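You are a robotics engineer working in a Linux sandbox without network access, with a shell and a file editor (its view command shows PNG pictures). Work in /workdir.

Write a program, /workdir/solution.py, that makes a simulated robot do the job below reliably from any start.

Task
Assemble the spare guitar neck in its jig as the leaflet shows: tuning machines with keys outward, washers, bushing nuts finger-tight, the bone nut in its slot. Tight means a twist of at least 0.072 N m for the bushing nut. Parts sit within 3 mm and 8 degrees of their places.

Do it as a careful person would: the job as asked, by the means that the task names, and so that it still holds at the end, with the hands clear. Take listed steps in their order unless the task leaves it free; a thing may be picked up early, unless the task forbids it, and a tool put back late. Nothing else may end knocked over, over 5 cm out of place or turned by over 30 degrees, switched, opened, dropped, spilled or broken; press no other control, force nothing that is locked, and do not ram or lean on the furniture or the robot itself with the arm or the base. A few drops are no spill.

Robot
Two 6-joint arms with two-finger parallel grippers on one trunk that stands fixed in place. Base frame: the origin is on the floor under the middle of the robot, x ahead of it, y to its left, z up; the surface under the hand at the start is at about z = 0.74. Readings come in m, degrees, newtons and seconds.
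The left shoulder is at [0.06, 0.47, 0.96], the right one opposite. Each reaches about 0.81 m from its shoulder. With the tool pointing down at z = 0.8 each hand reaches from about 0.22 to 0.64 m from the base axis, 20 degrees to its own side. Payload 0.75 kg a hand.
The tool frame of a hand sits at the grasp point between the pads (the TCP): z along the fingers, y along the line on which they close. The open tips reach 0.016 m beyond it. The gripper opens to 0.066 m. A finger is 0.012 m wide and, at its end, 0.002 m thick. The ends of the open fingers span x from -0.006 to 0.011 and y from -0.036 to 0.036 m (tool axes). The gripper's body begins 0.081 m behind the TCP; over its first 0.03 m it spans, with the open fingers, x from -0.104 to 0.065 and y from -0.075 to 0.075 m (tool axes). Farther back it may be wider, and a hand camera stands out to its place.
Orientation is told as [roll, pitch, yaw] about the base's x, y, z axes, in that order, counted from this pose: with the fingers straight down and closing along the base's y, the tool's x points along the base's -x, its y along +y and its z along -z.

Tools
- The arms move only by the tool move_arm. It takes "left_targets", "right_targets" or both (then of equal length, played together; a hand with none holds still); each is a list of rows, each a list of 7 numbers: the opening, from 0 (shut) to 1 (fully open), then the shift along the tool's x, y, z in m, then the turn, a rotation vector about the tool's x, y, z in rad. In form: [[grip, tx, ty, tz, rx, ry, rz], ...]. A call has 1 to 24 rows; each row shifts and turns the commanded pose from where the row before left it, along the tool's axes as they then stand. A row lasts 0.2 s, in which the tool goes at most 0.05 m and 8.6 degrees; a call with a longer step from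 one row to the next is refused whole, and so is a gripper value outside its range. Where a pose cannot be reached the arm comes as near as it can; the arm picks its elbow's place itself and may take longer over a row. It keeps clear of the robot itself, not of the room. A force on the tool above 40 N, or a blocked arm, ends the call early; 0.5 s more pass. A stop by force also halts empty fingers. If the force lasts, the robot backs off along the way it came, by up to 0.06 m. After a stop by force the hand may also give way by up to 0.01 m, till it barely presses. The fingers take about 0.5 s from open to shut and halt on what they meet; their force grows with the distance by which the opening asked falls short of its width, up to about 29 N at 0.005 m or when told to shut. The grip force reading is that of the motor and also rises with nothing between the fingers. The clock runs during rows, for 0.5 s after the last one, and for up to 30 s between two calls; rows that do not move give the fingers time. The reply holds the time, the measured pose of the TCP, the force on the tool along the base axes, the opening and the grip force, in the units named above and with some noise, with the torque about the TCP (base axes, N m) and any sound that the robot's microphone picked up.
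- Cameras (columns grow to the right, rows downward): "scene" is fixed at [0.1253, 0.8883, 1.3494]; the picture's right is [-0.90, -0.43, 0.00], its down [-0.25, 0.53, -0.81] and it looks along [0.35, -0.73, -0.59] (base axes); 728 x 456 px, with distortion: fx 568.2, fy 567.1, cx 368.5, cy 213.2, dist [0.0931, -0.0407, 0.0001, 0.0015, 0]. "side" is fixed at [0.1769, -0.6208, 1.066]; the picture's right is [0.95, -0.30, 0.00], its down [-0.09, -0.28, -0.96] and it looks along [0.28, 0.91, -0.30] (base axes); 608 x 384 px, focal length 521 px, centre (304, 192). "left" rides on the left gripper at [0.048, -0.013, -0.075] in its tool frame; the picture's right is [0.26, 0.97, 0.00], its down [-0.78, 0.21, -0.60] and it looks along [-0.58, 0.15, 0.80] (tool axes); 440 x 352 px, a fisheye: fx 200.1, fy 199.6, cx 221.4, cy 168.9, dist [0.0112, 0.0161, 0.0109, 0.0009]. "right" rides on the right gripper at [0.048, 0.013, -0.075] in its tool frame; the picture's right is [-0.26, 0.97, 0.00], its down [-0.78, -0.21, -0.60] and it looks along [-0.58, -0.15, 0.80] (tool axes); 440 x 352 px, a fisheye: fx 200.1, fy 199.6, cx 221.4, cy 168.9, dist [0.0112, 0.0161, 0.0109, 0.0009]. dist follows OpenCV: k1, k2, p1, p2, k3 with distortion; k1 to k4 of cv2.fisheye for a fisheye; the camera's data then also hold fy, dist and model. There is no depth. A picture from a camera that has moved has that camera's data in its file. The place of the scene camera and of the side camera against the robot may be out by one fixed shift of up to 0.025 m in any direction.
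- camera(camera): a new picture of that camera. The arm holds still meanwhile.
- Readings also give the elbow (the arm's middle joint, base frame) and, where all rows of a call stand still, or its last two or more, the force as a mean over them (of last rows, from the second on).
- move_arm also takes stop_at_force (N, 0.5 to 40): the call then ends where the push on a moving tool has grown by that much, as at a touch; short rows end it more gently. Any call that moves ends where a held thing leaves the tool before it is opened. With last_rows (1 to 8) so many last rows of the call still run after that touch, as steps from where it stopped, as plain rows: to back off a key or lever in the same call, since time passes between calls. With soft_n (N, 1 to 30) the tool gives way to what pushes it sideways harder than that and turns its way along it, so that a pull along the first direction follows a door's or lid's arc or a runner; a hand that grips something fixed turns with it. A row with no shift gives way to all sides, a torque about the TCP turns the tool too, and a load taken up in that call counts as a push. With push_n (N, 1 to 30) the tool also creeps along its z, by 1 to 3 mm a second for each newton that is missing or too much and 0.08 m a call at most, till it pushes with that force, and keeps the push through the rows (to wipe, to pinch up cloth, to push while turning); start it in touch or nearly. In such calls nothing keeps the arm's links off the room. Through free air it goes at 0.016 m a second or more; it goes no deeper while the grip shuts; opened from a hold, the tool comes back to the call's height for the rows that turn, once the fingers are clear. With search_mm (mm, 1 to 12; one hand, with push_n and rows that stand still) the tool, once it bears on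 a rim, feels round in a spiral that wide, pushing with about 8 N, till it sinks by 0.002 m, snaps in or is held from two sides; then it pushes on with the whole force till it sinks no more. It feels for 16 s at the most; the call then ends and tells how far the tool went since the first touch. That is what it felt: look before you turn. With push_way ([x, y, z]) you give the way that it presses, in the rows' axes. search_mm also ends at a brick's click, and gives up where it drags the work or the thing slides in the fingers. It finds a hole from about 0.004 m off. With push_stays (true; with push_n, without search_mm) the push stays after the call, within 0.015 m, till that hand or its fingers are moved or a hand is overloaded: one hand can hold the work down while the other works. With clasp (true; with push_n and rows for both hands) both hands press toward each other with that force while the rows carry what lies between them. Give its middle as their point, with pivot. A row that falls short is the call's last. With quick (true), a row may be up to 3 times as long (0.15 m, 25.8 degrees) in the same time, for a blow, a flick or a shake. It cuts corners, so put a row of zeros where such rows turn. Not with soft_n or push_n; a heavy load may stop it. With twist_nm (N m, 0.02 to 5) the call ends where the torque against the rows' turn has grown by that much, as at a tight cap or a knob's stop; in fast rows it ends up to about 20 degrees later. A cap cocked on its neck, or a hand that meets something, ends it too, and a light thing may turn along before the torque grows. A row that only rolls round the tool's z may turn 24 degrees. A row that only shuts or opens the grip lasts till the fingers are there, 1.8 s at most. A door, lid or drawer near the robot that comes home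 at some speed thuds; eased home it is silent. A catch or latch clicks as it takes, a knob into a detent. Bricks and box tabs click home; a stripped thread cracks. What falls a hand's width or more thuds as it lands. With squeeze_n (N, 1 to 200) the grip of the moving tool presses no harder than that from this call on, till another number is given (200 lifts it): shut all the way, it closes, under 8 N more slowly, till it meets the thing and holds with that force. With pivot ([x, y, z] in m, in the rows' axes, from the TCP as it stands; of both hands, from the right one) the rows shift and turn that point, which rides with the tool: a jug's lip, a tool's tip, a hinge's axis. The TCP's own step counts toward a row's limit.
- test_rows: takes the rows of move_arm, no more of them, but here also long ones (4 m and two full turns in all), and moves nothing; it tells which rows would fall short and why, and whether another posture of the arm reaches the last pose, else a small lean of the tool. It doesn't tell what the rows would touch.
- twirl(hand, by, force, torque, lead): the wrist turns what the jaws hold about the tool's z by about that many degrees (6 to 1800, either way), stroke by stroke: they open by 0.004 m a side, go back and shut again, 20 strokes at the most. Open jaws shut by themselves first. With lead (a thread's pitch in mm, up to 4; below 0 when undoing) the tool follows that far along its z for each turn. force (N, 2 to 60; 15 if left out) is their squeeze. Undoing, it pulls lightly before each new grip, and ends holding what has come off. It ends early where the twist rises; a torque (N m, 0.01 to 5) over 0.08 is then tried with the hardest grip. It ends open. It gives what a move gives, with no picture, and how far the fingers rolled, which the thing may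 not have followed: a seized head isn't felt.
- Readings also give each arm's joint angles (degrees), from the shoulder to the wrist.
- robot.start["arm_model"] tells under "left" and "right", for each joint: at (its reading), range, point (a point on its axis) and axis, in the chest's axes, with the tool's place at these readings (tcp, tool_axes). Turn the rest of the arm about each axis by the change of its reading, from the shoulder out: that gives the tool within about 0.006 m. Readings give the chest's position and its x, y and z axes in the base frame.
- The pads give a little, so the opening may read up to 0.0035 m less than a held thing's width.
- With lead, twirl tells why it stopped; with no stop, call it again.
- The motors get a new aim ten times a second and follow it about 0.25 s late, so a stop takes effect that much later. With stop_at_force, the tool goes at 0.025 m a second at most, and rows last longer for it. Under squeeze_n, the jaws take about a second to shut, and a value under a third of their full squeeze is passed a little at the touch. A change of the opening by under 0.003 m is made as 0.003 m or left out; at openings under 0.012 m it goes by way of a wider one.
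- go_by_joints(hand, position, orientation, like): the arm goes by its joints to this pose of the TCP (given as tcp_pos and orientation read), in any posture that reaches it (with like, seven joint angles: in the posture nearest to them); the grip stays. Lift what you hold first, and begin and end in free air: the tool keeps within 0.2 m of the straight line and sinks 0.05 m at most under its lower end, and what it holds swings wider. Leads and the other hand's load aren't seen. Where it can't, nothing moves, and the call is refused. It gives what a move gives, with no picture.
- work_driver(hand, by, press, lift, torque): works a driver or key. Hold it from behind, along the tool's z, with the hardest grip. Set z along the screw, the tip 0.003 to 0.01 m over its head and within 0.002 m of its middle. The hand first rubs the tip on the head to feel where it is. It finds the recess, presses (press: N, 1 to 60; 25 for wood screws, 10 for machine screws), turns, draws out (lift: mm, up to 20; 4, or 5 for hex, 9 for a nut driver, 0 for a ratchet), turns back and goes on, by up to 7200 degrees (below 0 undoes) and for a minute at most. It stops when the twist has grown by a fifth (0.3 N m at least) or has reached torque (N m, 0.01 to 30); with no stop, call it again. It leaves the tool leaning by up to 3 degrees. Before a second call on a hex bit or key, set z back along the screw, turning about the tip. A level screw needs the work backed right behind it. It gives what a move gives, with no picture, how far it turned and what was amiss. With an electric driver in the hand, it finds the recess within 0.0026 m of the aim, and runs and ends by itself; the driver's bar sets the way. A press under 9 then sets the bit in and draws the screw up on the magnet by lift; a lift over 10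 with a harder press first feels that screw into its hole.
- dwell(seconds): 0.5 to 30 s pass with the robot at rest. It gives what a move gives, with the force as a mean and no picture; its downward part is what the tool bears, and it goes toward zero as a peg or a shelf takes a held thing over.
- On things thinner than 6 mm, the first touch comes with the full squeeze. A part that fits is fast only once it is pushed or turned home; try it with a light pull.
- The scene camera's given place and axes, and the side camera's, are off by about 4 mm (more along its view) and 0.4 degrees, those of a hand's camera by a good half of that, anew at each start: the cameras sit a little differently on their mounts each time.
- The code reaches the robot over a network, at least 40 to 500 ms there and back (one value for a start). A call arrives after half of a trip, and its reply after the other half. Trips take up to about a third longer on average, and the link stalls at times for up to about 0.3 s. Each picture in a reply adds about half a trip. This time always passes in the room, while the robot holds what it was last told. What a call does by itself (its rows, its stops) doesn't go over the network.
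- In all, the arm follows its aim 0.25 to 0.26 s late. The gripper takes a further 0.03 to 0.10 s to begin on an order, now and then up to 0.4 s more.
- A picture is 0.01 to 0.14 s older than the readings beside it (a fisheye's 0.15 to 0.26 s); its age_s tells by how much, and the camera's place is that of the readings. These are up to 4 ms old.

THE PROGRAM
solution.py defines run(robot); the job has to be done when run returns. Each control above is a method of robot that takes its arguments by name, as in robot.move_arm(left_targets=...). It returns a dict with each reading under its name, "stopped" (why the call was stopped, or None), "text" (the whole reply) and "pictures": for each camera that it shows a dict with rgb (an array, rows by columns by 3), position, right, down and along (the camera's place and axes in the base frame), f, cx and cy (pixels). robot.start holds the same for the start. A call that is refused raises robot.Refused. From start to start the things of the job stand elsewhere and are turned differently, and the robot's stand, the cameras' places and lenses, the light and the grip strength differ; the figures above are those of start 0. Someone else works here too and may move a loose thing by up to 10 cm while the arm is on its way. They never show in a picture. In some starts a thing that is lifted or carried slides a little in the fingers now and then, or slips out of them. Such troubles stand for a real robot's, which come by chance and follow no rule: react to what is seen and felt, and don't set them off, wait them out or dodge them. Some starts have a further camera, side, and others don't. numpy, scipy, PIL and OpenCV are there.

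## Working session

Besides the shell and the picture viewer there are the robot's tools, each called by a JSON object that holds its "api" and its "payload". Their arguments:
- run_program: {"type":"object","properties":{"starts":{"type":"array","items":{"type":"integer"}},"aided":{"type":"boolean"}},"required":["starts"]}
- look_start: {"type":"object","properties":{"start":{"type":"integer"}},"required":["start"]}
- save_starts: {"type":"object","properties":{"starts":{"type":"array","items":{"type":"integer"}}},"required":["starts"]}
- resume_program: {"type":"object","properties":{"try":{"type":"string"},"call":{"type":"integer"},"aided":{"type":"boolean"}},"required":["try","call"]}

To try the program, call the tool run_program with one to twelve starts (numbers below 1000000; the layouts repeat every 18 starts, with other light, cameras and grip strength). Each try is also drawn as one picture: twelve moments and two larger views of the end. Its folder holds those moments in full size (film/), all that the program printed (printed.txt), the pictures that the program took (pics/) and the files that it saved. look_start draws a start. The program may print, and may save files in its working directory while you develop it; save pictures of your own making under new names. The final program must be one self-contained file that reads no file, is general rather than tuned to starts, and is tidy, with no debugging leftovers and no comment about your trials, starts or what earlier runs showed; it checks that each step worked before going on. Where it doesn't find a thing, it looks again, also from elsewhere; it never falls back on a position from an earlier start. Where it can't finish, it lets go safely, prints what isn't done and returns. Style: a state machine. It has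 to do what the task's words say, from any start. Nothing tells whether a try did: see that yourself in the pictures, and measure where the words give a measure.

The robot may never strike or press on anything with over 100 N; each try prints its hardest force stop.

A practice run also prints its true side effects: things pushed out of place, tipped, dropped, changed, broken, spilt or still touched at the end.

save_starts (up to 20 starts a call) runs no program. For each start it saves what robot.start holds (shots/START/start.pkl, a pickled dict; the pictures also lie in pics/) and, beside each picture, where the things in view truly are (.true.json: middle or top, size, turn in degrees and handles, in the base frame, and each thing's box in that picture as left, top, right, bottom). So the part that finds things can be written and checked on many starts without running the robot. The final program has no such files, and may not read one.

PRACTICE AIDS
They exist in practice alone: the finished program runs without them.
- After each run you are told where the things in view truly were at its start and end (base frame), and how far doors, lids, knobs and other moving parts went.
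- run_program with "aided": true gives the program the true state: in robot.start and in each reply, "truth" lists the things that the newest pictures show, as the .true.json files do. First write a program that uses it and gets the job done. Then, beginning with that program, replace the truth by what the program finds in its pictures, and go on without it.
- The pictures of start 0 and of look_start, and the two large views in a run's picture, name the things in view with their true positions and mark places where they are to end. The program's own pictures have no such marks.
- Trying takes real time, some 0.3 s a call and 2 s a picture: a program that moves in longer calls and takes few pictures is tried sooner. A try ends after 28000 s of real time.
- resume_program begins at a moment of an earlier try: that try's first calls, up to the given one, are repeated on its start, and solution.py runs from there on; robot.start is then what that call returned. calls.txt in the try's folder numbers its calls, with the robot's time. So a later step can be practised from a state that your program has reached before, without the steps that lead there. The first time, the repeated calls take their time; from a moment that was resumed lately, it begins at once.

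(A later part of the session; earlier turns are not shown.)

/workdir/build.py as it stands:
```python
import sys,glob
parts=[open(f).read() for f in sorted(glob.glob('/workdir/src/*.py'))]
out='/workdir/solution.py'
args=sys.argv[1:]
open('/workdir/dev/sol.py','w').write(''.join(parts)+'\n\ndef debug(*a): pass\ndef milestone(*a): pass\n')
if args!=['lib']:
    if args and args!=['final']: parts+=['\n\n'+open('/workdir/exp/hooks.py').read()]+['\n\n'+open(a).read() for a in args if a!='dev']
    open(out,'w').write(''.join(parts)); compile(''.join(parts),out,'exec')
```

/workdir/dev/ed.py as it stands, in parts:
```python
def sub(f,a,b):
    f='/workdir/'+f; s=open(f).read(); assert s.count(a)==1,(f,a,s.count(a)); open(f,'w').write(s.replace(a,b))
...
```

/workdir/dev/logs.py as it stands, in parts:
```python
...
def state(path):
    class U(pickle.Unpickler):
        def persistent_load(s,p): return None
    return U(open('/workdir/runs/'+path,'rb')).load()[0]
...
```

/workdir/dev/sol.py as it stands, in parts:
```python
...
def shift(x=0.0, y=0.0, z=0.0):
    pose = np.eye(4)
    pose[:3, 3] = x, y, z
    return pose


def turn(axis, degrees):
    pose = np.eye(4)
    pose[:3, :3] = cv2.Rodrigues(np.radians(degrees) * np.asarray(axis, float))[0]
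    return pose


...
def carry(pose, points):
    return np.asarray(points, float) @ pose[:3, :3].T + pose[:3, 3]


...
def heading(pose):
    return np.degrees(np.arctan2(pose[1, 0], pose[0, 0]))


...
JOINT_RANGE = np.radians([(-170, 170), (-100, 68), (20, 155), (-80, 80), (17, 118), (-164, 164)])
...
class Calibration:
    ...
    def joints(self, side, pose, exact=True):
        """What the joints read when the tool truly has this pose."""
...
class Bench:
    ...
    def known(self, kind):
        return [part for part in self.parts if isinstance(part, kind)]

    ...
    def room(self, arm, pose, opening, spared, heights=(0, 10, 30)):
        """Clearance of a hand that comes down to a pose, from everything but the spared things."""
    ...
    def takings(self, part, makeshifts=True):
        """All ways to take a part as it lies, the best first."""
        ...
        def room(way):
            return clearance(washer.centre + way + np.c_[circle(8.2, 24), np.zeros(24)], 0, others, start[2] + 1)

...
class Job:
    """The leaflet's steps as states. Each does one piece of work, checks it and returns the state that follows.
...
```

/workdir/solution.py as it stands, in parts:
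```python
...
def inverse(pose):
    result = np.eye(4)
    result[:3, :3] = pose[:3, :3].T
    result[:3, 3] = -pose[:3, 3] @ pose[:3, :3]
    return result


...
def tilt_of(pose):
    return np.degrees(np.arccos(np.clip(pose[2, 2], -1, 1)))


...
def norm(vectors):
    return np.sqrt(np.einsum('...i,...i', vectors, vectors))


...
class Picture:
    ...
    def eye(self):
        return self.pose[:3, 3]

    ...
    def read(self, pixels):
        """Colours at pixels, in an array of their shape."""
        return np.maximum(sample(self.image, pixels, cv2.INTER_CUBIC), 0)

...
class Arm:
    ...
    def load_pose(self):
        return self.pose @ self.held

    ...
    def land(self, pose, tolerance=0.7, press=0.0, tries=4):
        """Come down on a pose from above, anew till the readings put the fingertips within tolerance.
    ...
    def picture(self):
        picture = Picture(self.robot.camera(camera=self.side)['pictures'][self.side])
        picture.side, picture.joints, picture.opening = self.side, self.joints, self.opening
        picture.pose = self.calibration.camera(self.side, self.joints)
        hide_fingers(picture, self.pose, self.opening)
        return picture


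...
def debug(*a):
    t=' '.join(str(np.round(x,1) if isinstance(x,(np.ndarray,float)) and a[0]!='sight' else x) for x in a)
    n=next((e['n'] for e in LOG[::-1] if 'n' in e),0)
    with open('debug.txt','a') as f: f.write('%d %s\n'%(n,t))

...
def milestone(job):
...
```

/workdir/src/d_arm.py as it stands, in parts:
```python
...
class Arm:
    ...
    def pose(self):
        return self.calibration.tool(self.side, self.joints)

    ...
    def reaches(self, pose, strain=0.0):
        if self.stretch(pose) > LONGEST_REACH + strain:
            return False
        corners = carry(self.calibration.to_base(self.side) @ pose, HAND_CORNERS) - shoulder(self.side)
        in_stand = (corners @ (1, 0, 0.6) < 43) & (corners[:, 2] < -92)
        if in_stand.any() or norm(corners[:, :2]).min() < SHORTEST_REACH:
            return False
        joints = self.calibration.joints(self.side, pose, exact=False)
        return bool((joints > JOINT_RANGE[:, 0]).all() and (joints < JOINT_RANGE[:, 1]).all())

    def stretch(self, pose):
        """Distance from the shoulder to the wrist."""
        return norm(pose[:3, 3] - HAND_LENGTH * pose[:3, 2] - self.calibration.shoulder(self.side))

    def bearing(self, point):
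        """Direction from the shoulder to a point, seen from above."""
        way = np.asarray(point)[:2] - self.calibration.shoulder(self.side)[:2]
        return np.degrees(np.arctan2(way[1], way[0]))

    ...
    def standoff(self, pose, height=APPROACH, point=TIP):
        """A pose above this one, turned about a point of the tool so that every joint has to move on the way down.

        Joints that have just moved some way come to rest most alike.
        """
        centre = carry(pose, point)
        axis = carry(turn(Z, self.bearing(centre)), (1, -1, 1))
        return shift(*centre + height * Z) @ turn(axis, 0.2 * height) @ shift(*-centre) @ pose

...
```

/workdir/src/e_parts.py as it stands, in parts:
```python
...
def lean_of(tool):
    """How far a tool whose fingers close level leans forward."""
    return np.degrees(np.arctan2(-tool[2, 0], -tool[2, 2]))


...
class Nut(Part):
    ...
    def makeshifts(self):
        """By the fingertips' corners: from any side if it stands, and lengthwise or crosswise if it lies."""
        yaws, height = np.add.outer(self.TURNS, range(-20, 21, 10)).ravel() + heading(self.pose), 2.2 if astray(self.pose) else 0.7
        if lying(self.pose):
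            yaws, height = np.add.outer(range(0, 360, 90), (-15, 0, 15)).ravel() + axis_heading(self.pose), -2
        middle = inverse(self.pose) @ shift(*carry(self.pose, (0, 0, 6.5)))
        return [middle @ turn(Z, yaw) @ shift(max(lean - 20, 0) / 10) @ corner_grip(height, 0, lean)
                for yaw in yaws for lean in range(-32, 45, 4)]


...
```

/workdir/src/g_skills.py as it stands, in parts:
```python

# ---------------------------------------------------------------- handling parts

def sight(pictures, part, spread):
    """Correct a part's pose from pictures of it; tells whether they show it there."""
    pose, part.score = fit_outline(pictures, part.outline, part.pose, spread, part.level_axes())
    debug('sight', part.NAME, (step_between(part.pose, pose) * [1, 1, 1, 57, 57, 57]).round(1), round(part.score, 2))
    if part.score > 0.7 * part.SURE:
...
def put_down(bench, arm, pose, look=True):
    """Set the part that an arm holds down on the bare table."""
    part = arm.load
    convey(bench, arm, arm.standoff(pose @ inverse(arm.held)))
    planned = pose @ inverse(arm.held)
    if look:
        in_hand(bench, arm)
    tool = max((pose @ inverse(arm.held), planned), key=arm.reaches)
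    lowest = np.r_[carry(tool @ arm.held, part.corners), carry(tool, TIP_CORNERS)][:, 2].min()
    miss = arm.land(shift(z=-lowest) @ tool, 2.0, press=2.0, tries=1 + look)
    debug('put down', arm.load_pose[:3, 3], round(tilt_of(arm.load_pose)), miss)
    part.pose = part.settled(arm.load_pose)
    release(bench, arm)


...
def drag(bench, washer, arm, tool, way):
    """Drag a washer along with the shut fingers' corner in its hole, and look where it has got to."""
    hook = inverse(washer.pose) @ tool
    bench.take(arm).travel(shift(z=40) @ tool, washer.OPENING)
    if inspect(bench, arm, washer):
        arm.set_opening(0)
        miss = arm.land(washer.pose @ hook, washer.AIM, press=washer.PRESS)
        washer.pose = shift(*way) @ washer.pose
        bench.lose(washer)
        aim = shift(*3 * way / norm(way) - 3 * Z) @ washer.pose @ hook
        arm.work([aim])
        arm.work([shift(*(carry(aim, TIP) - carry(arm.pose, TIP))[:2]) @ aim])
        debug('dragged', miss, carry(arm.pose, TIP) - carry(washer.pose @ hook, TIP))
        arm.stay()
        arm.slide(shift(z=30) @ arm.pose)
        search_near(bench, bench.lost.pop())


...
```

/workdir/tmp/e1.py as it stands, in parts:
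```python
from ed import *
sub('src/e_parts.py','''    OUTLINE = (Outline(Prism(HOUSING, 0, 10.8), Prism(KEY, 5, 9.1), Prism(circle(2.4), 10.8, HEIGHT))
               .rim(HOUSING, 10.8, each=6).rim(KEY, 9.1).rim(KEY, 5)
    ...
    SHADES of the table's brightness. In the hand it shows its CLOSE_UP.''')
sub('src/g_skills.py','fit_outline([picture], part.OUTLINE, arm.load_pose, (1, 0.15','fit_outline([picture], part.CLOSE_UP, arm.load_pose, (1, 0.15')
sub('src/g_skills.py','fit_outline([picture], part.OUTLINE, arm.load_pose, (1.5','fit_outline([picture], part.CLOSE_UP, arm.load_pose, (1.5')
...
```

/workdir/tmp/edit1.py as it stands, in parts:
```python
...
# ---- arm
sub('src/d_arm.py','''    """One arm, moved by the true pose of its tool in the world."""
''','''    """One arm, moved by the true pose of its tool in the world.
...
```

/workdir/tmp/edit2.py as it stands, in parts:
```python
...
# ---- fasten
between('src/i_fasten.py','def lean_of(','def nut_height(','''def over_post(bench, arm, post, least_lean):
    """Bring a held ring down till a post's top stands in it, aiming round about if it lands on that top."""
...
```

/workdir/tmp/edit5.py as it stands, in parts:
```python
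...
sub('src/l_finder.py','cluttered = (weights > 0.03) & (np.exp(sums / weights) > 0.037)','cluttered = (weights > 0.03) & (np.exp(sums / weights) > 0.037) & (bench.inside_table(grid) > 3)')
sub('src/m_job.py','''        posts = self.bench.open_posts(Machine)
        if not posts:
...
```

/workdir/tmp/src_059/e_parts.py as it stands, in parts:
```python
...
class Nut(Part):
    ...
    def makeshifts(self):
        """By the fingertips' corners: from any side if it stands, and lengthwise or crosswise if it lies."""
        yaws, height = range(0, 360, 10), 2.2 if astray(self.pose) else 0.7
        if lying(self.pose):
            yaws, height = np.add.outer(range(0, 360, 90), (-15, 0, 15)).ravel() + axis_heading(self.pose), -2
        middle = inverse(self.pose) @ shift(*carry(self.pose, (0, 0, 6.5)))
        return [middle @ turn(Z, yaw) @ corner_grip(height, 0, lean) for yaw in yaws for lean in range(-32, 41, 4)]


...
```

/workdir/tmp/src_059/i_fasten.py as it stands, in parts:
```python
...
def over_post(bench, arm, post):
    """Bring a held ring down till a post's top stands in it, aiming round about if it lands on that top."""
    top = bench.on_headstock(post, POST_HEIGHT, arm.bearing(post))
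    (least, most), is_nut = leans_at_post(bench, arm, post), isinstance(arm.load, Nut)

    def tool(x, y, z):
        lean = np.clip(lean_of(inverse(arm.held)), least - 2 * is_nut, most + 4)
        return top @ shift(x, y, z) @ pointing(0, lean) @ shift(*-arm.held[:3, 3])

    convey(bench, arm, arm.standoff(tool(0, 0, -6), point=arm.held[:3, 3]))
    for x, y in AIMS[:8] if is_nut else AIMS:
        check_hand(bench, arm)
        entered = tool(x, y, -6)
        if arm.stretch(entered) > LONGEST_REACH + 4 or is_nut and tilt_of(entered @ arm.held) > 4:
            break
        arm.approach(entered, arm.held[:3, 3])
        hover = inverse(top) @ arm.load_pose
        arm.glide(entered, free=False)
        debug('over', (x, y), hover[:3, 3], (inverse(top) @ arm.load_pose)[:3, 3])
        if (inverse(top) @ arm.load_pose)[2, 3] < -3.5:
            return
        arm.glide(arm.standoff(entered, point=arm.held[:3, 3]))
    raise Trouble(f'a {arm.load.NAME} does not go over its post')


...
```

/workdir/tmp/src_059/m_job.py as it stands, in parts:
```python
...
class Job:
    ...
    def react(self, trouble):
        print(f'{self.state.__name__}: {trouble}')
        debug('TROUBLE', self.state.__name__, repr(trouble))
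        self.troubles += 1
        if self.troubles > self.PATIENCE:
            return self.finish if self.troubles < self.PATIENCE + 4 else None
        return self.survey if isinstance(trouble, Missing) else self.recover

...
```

```bash
cd /workdir && cat > tmp/e.py <<'E'
from ed import *
sub('src/d_arm.py',"(joints < JOINT_RANGE[:, 1]).all())","(joints < JOINT_RANGE[:, 1] + strain / 170).all())")
sub('src/e_parts.py',"yaws, height = np.add.outer(self.TURNS, range(-20, 21, 10)).ravel() + heading(self.pose), 2.2 if","yaws, height = range(0, 360, 10), 2.2 if")
sub('src/e_parts.py',"shift(max(lean - 20, 0) / 10)","shift(max(lean - 20, 0) / 13)")
sub('src/e_parts.py',"for yaw in yaws for lean in range(-32, 45, 4)]","for yaw in yaws for lean in range(-32, 41, 4)]")
E
dev/py tmp/e.py; python3 build.py lib; cat > tmp/c6.py <<'E'
from logs import *
import glob
for s in (1,19,37,55,73,109,127,163,181,199):
  f=[f for f in glob.glob(f'runs/061_start{s}/state_6*.pkl')][0]
  b=state(f[5:]).bench
  nut=[p for p in b.known(Nut) if abs(p.pose[1,3]-22)<3][0]
  W=b.takings(nut); out=[]
  for m,a,g in W[:5]:
        T=nut.pose@g; out.append((a.side[0],round(np.degrees(np.arctan2(T[1,2],T[0,2]))),round(lean_of(T)),round(float(m),2),round(float(b.room(a,T,18,[nut])),1),round(a.stretch(T))))
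  print(s,out)
E
dev/py tmp/c6.py
```

```text
1 [('l', -20, 40, 1.56, -0.3, 587), ('r', 20, 40, 1.55, -0.3, 585), ('l', -30, 36, 1.46, -0.5, 589), ('l', -30, 40, 1.4, -0.6, 578), ('r', 30, 40, 1.4, -0.6, 577)]
19 [('l', -20, 40, 1.56, -0.3, 587), ('r', 20, 40, 1.55, -0.3, 585), ('l', -30, 40, 1.48, -0.5, 578), ('r', 30, 40, 1.48, -0.5, 577), ('l', -30, 36, 1.31, -0.7, 589)]
37 [('l', -20, 40, 1.56, -0.3, 586), ('r', 20, 40, 1.55, -0.3, 585), ('l', -30, 40, 1.17, -1.0, 577), ('r', 30, 40, 1.17, -1.0, 577), ('l', -30, 36, 1.0, -1.3, 588)]
55 [('l', -20, 40, 1.56, -0.3, 586), ('r', 20, 40, 1.55, -0.3, 585), ('l', -30, 36, 1.37, -0.7, 588), ('l', -30, 40, 1.33, -0.8, 578), ('r', 30, 40, 1.33, -0.8, 576)]
73 [('l', -20, 40, 1.56, -0.3, 586), ('r', 20, 40, 1.55, -0.3, 585), ('l', -30, 36, 1.43, -0.5, 589), ('l', -30, 40, 1.36, -0.7, 578), ('r', 30, 40, 1.36, -0.7, 576)]
109 [('l', -20, 40, 1.56, -0.3, 587), ('r', 20, 40, 1.55, -0.3, 585), ('l', -30, 40, 1.51, -0.5, 578), ('r', 30, 40, 1.5, -0.5, 577), ('l', -30, 36, 1.38, -0.6, 589)]
127 [('l', -20, 40, 1.56, -0.3, 586), ('r', 20, 40, 1.55, -0.3, 585), ('l', -30, 40, 1.47, -0.5, 578), ('r', 30, 40, 1.46, -0.5, 577), ('l', -30, 36, 1.4, -0.6, 589)]
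163 [('l', -20, 40, 1.56, -0.3, 587), ('r', 20, 40, 1.55, -0.3, 585), ('l', -30, 40, 1.51, -0.4, 578), ('r', 30, 40, 1.51, -0.4, 577), ('l', -30, 36, 1.26, -0.8, 589)]
181 [('l', -20, 40, 1.56, -0.3, 586), ('r', 20, 40, 1.55, -0.3, 585), ('l', -30, 36, 1.47, -0.5, 589), ('l', -30, 40, 1.39, -0.7, 578), ('r', 30, 40, 1.38, -0.7, 577)]
199 [('l', -20, 40, 1.56, -0.3, 586), ('r', 20, 40, 1.55, -0.3, 584), ('l', -30, 40, 1.48, -0.5, 578), ('r', 30, 40, 1.48, -0.5, 576), ('l', -30, 36, 1.43, -0.5, 589)]
```

```bash
cd /workdir && cat > tmp/e.py <<'E'
from ed import *
sub('src/d_arm.py',"""        Joints that have just moved some way come to rest most alike.
        \"\"\"
        centre = carry(pose, point)
        axis = carry(turn(Z, self.bearing(centre)), (1, -1, 1))
""","""        Joints that have just moved some way come to rest most alike. Down on the table, the turn does not add to a
        large roll of the forearm.
        \"\"\"
        centre = carry(pose, point)
        way = -1 if centre[2] < 15 and self.calibration.joints(self.side, pose, exact=False)[3] > np.radians(25) else 1
        axis = carry(turn(Z, self.bearing(centre)), (way, -1, way))
""")
E
dev/py tmp/e.py; python3 build.py lib; rm -f tmp/mock_*.pkl; cp -r src tmp/src_061; time timeout 500 dev/py dev/mock.py 048_start11 049_start56 048_start23 049_start76 049_start154 049_start231
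```

```text
start11 found [6, 1, 6, 6] inverted 1 left 20 picks 1 cpu 5 t 10 {} ['TROUBLE Traceback (most recent call last):\n  File "/workdir/dev/sol.py", line 2806, in machines\n    if not bench.neck_seated and rearrange(bench, bench.in_the_way()):\n                                 ~~~~~~~~~^^^^^^^^^^^^^^^^^^^^^^^^^^^\n  File "/workdir/dev/sol.py", line 2015, in rearrange\n    if pick(bench, arm, part, grasp):\n       ~~~~^^^^^^^^^^^^^^^^^^^^^^^^^\n  File "/workdir/dev/sol.py", line 1900, in pick\n    if picture.eye[2] - part.centre[2] > 0.55 * norm(picture.eye - part.centre):\n       ^^^^^^^^^^^\nAttributeError: type object \'Pic\' has no attribute \'eye\'\n'] [('tu', -75.0, 141.0, -41, 0), ('tu', -171.0, 342.0, 109, 0), ('tu', -124.0, 553.0, 22, 0), ('tu', -84.0, 340.0, 3, 0)]
start56 found [6, 1, 6, 6] inverted 0 left 20 picks 1 cpu 0 t 11 {} ['TROUBLE Traceback (most recent call last):\n  File "/workdir/dev/sol.py", line 2806, in machines\n    if not bench.neck_seated and rearrange(bench, bench.in_the_way()):\n                                 ~~~~~~~~~^^^^^^^^^^^^^^^^^^^^^^^^^^^\n  File "/workdir/dev/sol.py", line 2015, in rearrange\n    if pick(bench, arm, part, grasp):\n       ~~~~^^^^^^^^^^^^^^^^^^^^^^^^^\n  File "/workdir/dev/sol.py", line 1900, in pick\n    if picture.eye[2] - part.centre[2] > 0.55 * norm(picture.eye - part.centre):\n       ^^^^^^^^^^^\nAttributeError: type object \'Pic\' has no attribute \'eye\'\n'] [('tu', -151.0, 196.0, 149, 0), ('tu', -55.0, 160.0, -131, 0), ('tu', -55.0, 360.0, -104, 0), ('tu', -160.0, 485.0, -26, 0)]
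start23 found [6, 1, 6, 5] inverted 0 left 20 picks 1 cpu 1 t 6 {} ['TROUBLE Traceback (most recent call last):\n  File "/workdir/dev/sol.py", line 2806, in machines\n    if not bench.neck_seated and rearrange(bench, bench.in_the_way()):\n                                 ~~~~~~~~~^^^^^^^^^^^^^^^^^^^^^^^^^^^\n  File "/workdir/dev/sol.py", line 2015, in rearrange\n    if pick(bench, arm, part, grasp):\n       ~~~~^^^^^^^^^^^^^^^^^^^^^^^^^\n  File "/workdir/dev/sol.py", line 1900, in pick\n    if picture.eye[2] - part.centre[2] > 0.55 * norm(picture.eye - part.centre):\n       ^^^^^^^^^^^\nAttributeError: type object \'Pic\' has no attribute \'eye\'\n'] [('tu', -55.0, 353.0, 133, 0), ('tu', -160.0, 500.0, 154, 0), ('tu', -108.0, 229.0, -23, 0), ('tu', -147.0, 370.0, 170, 0)]
start76 found [6, 1, 6, 6] inverted 0 left 20 picks 1 cpu 1 t 11 {} ['TROUBLE Traceback (most recent call last):\n  File "/workdir/dev/sol.py", line 2806, in machines\n    if not bench.neck_seated and rearrange(bench, bench.in_the_way()):\n                                 ~~~~~~~~~^^^^^^^^^^^^^^^^^^^^^^^^^^^\n  File "/workdir/dev/sol.py", line 2015, in rearrange\n    if pick(bench, arm, part, grasp):\n       ~~~~^^^^^^^^^^^^^^^^^^^^^^^^^\n  File "/workdir/dev/sol.py", line 1900, in pick\n    if picture.eye[2] - part.centre[2] > 0.55 * norm(picture.eye - part.centre):\n       ^^^^^^^^^^^\nAttributeError: type object \'Pic\' has no attribute \'eye\'\n'] [('tu', -104.0, 596.0, 153, 0), ('tu', -158.0, 321.0, 1, 0), ('tu', -75.0, 355.0, 106, 0), ('tu', -75.0, 189.0, -61, 0)]
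start231 found [6, 1, 6, 6] inverted 0 left 20 picks 1 cpu 1 t 11 {} ['TROUBLE Traceback (most recent call last):\n  File "/workdir/dev/sol.py", line 2806, in machines\n    if not bench.neck_seated and rearrange(bench, bench.in_the_way()):\n                                 ~~~~~~~~~^^^^^^^^^^^^^^^^^^^^^^^^^^^\n  File "/workdir/dev/sol.py", line 2015, in rearrange\n    if pick(bench, arm, part, grasp):\n       ~~~~^^^^^^^^^^^^^^^^^^^^^^^^^\n  File "/workdir/dev/sol.py", line 1900, in pick\n    if picture.eye[2] - part.centre[2] > 0.55 * norm(picture.eye - part.centre):\n       ^^^^^^^^^^^\nAttributeError: type object \'Pic\' has no attribute \'eye\'\n'] [('tu', -121.0, 580.0, -138, 0), ('tu', -159.0, 464.0, -148, 0), ('tu', -163.0, 324.0, 162, 0), ('tu', -117.0, 374.0, 11, 0)]
start154 found [6, 1, 6, 6] inverted 0 left 20 picks 1 cpu 0 t 10 {} ['TROUBLE Traceback (most recent call last):\n  File "/workdir/dev/sol.py", line 2806, in machines\n    if not bench.neck_seated and rearrange(bench, bench.in_the_way()):\n                                 ~~~~~~~~~^^^^^^^^^^^^^^^^^^^^^^^^^^^\n  File "/workdir/dev/sol.py", line 2015, in rearrange\n    if pick(bench, arm, part, grasp):\n       ~~~~^^^^^^^^^^^^^^^^^^^^^^^^^\n  File "/workdir/dev/sol.py", line 1900, in pick\n    if picture.eye[2] - part.centre[2] > 0.55 * norm(picture.eye - part.centre):\n       ^^^^^^^^^^^\nAttributeError: type object \'Pic\' has no attribute \'eye\'\n'] [('tu', -146.0, 556.0, -163, 0), ('tu', -67.0, 498.0, -65, 0), ('tu', -114.0, 500.0, -154, 0), ('tu', -78.0, 306.0, 89, 0)]
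real	3m10.014s
user	6m4.589s
sys	0m3.528s
```

```bash
cd /workdir && cat > tmp/e.py <<'E'
from ed import *
sub('src/g_skills.py',"if picture.eye[2] - part.centre[2] > 0.55 * norm(picture.eye - part.centre):","if lean_of(planned) < FLAT_VIEW:")
sub('src/g_skills.py',"# ---------------------------------------------------------------- handling parts\n\n","# ---------------------------------------------------------------- handling parts\n\nFLAT_VIEW = 34\n\n\n")
sub('src/g_skills.py',"""    miss = arm.land(shift(z=-lowest) @ tool, 2.0, press=2.0, tries=1 + look)
    debug('put down', arm.load_pose[:3, 3], round(tilt_of(arm.load_pose)), miss)""","""    arm.land(shift(z=-lowest) @ tool, 2.0, press=2.0, tries=1 + look)
    debug('put down', arm.load_pose[:3, 3], round(tilt_of(arm.load_pose)))""")
sub('src/g_skills.py',"        miss = arm.land(washer.pose @ hook,","        arm.land(washer.pose @ hook,")
sub('src/g_skills.py',"debug('dragged', miss, ","debug('dragged', ")
sub('src/i_fasten.py',"        hover = inverse(top) @ arm.load_pose\n","        debug('hover', (inverse(top) @ arm.load_pose)[:3, 3])\n")
sub('src/i_fasten.py',"debug('over', (x, y), hover[:3, 3], ","debug('over', (x, y), ")
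sub('src/m_job.py',"""        print(f'{self.state.__name__}: {trouble}')""","""        print(f'In state {self.state.__name__}: {trouble}')""")
s=open('build.py').read()
s=s.replace("    open(out,'w')","    if args==['final']: parts=[''.join(l for l in p.splitlines(True) if not l.strip().startswith(('debug(','milestone('))) for p in parts]\n    open(out,'w')")
open('build.py','w').write(s)
E
dev/py tmp/e.py; python3 build.py lib; time timeout 500 dev/py dev/mock.py 048_start11 049_start56 048_start23 049_start76 049_start154 049_start231 | cut -c1-400; python3 build.py final; awk 'length>125' solution.py | wc -l; awk 'length>130 {print NR": "length}' solution.py | tr '\n' ' '; python3 -m pyflakes solution.py 2>&1 | head -3
```

```text
start11 found [6, 1, 6, 6] inverted 1 left 0 picks 25 cpu 24 t 1258 {('nuts', 'left', 3): 8} [] 
start56 found [6, 1, 6, 6] inverted 0 left 0 picks 27 cpu 28 t 1319 {('machines', 'left', 5): 7} [] 
start23 found [6, 1, 6, 5] inverted 0 left 0 picks 26 cpu 22 t 1255 {} [] 
start76 found [6, 1, 6, 6] inverted 0 left 0 picks 24 cpu 23 t 1227 {('machines', 'left', 3): 7} [] 
start231 found [6, 1, 6, 6] inverted 0 left 0 picks 25 cpu 21 t 1280 {('machines', 'left', 4): 5} [] 
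start154 found [6, 1, 6, 6] inverted 0 left 0 picks 25 cpu 27 t 1281 {} [] 
9
1869: 131 2693: 135 
python3.13: No module named pyflakes
real	1m21.507s
user	2m37.099s
sys	0m1.357s
```

```bash
cd /workdir && cat exp/cap.py && cat build.py && ls src && wc -l src/*.py && cat exp/hooks.py
```

```text
import time as _time
_t0=_time.time()
Job.PATIENCE=5
def STOP(job):
    if _time.time()-_t0>95*60: print('wall clock cap'); return True
import sys,glob
parts=[open(f).read() for f in sorted(glob.glob('/workdir/src/*.py'))]
out='/workdir/solution.py'
args=sys.argv[1:]
open('/workdir/dev/sol.py','w').write(''.join(parts)+'\n\ndef debug(*a): pass\ndef milestone(*a): pass\n')
if args!=['lib']:
    if args and args!=['final']: parts+=['\n\n'+open('/workdir/exp/hooks.py').read()]+['\n\n'+open(a).read() for a in args if a!='dev']
    if args==['final']: parts=[''.join(l for l in p.splitlines(True) if not l.strip().startswith(('debug(','milestone('))) for p in parts]
    open(out,'w').write(''.join(parts)); compile(''.join(parts),out,'exec')
a_geometry.py
b_kit.py
c_hand.py
d_arm.py
e_parts.py
f_shop.py
g_skills.py
h_neck.py
i_fasten.py
j_bone.py
k_survey.py
l_finder.py
m_job.py
   224 src/a_geometry.py
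   292 src/b_kit.py
   292 src/c_hand.py
   323 src/d_arm.py
   337 src/e_parts.py
   349 src/f_shop.py
   316 src/g_skills.py
   151 src/h_neck.py
   173 src/i_fasten.py
    61 src/j_bone.py
   136 src/k_survey.py
    90 src/l_finder.py
   129 src/m_job.py
  2873 total
# ---- development hooks (not part of the final program)
import pickle, traceback
LOG=[]; TAG=['']
np.set_printoptions(precision=2,suppress=True,linewidth=200)
def _slim(r): return {k:v for k,v in r.items() if k not in('text','pictures','arm_model')}
class Spy:
    def __init__(s,robot): s._r=robot; s.start=robot.start; s.Refused=robot.Refused; s.n=0; s.upto=0; s.origin=None; s.clock=0; s.truth=robot.start.get('truth'); LOG.append(dict(kind='start',reply={k:v for k,v in robot.start.items() if k not in('text','pictures')}))
    def __getattr__(s,name):
        f=getattr(s._r,name)
        def call(**kw):
            if s.n<s.upto:
                e=s.old[s.n+1]; assert e['kind']==name,(s.n,name,e['kind']); r=dict(e['reply'],text=e.get('text') or '')
                if name=='camera': r['pictures']={kw['camera']:dict(e['data'],rgb=cv2.imread(e['file'])[...,::-1])}
            else: r=f(**kw)
            s.n+=1; s.clock=r.get('clock',s.clock); s.truth=r.get('truth') or s.truth
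            e=dict(kind=name,n=s.n,args=kw,reply=_slim(r),tag=TAG[0],clock=s.clock)
            if name=='camera' and s.n<=s.upto: e['file']=s.old[s.n]['file']
            if name=='camera': e['data']={k:v for k,v in r['pictures'][kw['camera']].items() if k!='rgb'}
            elif r.get('stopped') or set(kw)&{'push_n','search_mm','twist_nm'} or name not in('move_arm','go_by_joints') or 'sound' in r.get('text',''): e['text']=r.get('text')
            LOG.append(e); return r
        return call
_pic=Arm.picture
def _picture(self):
    p=_pic(self); LOG[-1].update(side=self.side,joints=self.joints,opening=self.opening,pose=p.pose); p.entry=LOG[-1]; return p
Arm.picture=_picture
_absorb=Calibration.absorb_edges
def _absorb2(self,p,bodies):
    r=_absorb(self,p,bodies); p.entry.update(pose=p.pose,tool=self.tool(p.side,p.joints)); return r
Calibration.absorb_edges=_absorb2
_send=Arm.send
def _send2(self,rows,**kw):
    try: _send(self,rows,**kw)
    finally: LOG[-1].update(side=self.side,command=self.command,joints=self.joints,ways=self.ways.copy(),pose=self.pose)
Arm.send=_send2
_anchor=Arm.anchor
def _anchor2(self,c):
    _anchor(self,c); LOG[-1].update(side=self.side,command=self.command,joints=self.joints,ways=self.ways.copy(),pose=self.pose)
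Arm.anchor=_anchor2
def save_log(): pickle.dump(LOG,open('log.pkl','wb'))
def note(**kw): LOG.append(dict(kind='note',tag=TAG[0],**kw))
_real_run=globals().get('run')
def run(robot):
    try: (globals().get('experiment') or _real_run)(Spy(robot))
    except BaseException as e: print('CRASH',repr(e),[(f.name,f.lineno) for f in traceback.extract_tb(e.__traceback__)])
    finally: save_log()

import sys as _sys, types as _types, io as _io
def _register():
    m=_types.ModuleType('sol'); m.__dict__.update(globals()); _sys.modules['sol']=m
    for v in list(globals().values()):
        if isinstance(v,type) and v.__module__ in(__name__,'builtins') and v.__name__ in globals() and v not in(int,float,str):
            try: v.__module__='sol'
            except TypeError: pass
def checkpoint(robot,state,name=''):
    _register()
    class P(pickle.Pickler):
        def persistent_id(s,o): return 'robot' if o is robot else None
    with open('state_%d.pkl'%robot.n,'wb') as f: P(f).dump((state,robot.n,robot.origin))
    print('== checkpoint',name,'call',robot.n,'t=%.0f'%robot.clock)
def restore(robot,path):
    _register()
    class U(pickle.Unpickler):
        def persistent_load(s,p): return robot
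    state,robot.n,robot.origin=U(open(path,'rb')).load(); return state
def true_things(robot,name):
    if robot.origin is None:
        t=[t for t in robot.start['truth'] if t['name']=='guitar neck'][0]
        robot.origin=np.round((np.array(t['centre'])*1000-[633,215,0])/50)*50+[517.1,-25.25,0]; robot.origin[2]=740
    return [dict(t,pose=upright(*(np.array(t['centre'])*1000-robot.origin),t['yaw'])) for t in robot.truth if t['name']==name]
def debug(*a):
    t=' '.join(str(np.round(x,1) if isinstance(x,(np.ndarray,float)) and a[0]!='sight' else x) for x in a)
    n=next((e['n'] for e in LOG[::-1] if 'n' in e),0)
    with open('debug.txt','a') as f: f.write('%d %s\n'%(n,t))

_last=[None]
def milestone(job):
    robot=job.bench.robot; key=(len(job.left_to_do()),job.state and job.state.__name__,job.troubles)
    TAG[0]=str(key[1])
    if key!=_last[0] and job.state and robot.n!=getattr(job,'_n',None):
        job._n=robot.n; _register()
        class P(pickle.Pickler):
            def persistent_id(s,o): return 'robot' if o is robot else None
        with open('state_%d.pkl'%robot.n,'wb') as f: P(f).dump((job,robot.n,robot.origin))
        save_log(); debug('== state',key,'t=%.0f'%robot.clock)
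    _last[0]=key
    if STOP and STOP(job): job.state=None
STOP=None
def replay(robot,run,upto):
    """The job of a run at its last saved state before a call; the calls up to that one are answered from the log."""
    import glob
    d='/workdir/runs/'+run; log=pickle.load(open(d+'/log.pkl','rb'))
    fs=sorted((f for f in glob.glob(d+'/pics/*.png') if not f.split('/')[-1].startswith('000')),key=lambda f:int(f.split('/')[-1].split('_')[0]))
    for e,f in zip([e for e in log if e['kind']=='camera' and 'file' not in e],fs): e['file']=f
    robot.old={e['n']:e for e in log if 'n' in e}; robot.upto=upto
    n=max(k for k in (int(f.split('_')[-1][:-4]) for f in glob.glob(d+'/state_*.pkl')) if k<=upto)
    return restore(robot,d+'/state_%d.pkl'%n)
def ticket():
    import os
    k=0
    while True:
        try: os.mkdir('/workdir/tmp/tickets/%d'%k); return k
        except FileExistsError: k+=1
class Done(BaseException): pass
```

```bash
cd /workdir && cat src/m_job.py
```

```text
# ---------------------------------------------------------------- the state machine

class Job:
    """The leaflet's steps as states. Each does one piece of work, checks it and returns the state that follows.

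    A trouble leads through recover and search back to the first state; the states whose work stands pass on at once.
    """

    PATIENCE = 10

    def __init__(self, robot):
        self.bench, self.state = Bench(robot), self.orient
        self.surveys, self.troubles, self.fewest_left = 0, 0, np.inf

    def run(self):
        while self.state is not None:
            try:
                self.state = self.state()
            except (Trouble, self.bench.robot.Refused) as trouble:
                self.state = self.react(trouble)
            if len(self.left_to_do()) < self.fewest_left:
                self.troubles, self.fewest_left = 0, len(self.left_to_do())
            self.bench.whim = min(self.troubles, 4) / 10
            milestone(self)
        for item in self.left_to_do():
            print('Not done:', item)

    def react(self, trouble):
        print(f'In state {self.state.__name__}: {trouble}')
        debug('TROUBLE', self.state.__name__, repr(trouble))
        self.troubles += 1
        if self.troubles > self.PATIENCE:
            return self.finish if self.troubles < self.PATIENCE + 4 else None
        return self.survey if isinstance(trouble, Missing) else self.recover

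    def left_to_do(self):
        bench = self.bench

        def each(kind, words):
            return [f'a {kind.NAME} {words}'] * (kind.COUNT - sum(part.done for part in bench.known(kind)))

        return (each(Machine, 'is not in its pocket') + ['the neck is not in the jig'] * (not bench.neck_seated)
                + each(Washer, 'is not on its post') + each(Nut, 'is not tight') + each(Bone, 'is not in its slot'))

    def orient(self):
        bench = self.bench
        if not bench.oriented:
            locate_jig(bench, self.troubles)
        for arm in bench.arms[::-1]:
            if arm not in bench.oriented:
                orient(bench, arm)
        return self.machines if len(bench.located) == len(bench.bodies) else self.survey

    def survey(self):
        self.surveys += 1
        survey(self.bench, self.surveys - 1)
        return self.machines

    def machines(self):
        bench = self.bench
        if bench.missing(Machine):
            raise Missing('a tuning machine is not in sight')
        if not bench.neck_seated and rearrange(bench, bench.in_the_way()):
            return self.machines
        if not bench.open_posts(Machine):
            return self.neck
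        fit_machine(bench, bench.open_posts(Machine)[0])
        return self.machines

    def neck(self):
        if not self.bench.neck_seated:
            fit_neck(self.bench)
        return self.washers

    def washers(self):
        posts = self.bench.open_posts(Washer)
        if not posts:
            return self.nuts
        fit_washer(self.bench, posts)
        return self.washers

    def nuts(self):
        started = [nut for nut in self.bench.known(Nut) if nut.post is not None and not nut.done]
        if started:
            tighten_nut(self.bench, started[0])
        elif self.bench.open_posts(Nut):
            start_nut(self.bench, self.bench.open_posts(Nut))
        else:
            return self.bone
        return self.nuts

    def bone(self):
        if self.left_to_do():
            fit_bone(self.bench)
        return self.finish

    def recover(self):
        free_hands(self.bench)
        return self.search

    def search(self):
        while self.bench.lost:
            search_near(self.bench, self.bench.lost.pop())
        return self.orient

    def finish(self):
        free_hands(self.bench)
        self.bench.take(None)
        return None


def free_hands(bench):
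    """Let go of whatever the hands hold, without dropping it, and draw them up."""
    for arm in bench.arms:
        arm.send(arm.still(2))
        if arm.load is bench.neck:
            lay_neck(bench)
        elif arm.load is not None:
            set_aside(bench, arm)
        elif arm.aloft(arm.pose)[2, 3] > arm.pose[2, 3] + 1:
            arm.stay()
            arm.set_opening(max(arm.grip * FULL_OPENING, min(arm.opening + 10, FULL_OPENING) * (arm.grip == 0)))
            arm.slide(arm.aloft(arm.pose))


def run(robot):
    Job(robot).run()
```

```bash
cd /workdir && cat > exp/cap.py <<'E'
import time as _time
_t0=_time.time()
Job.PATIENCE=7
def STOP(job):
    if _time.time()-_t0>130*60: print('wall clock cap'); return True
E
python3 build.py exp/cap.py && cp -r src tmp/src_062 && df -h /workdir | tail -1 && free -m | head -2
```

```text
/dev/vda        252G  7.8G   74G  10% /
               total        used        free      shared  buff/cache   available
Mem:            3984         378        3308          13         559        3606
```

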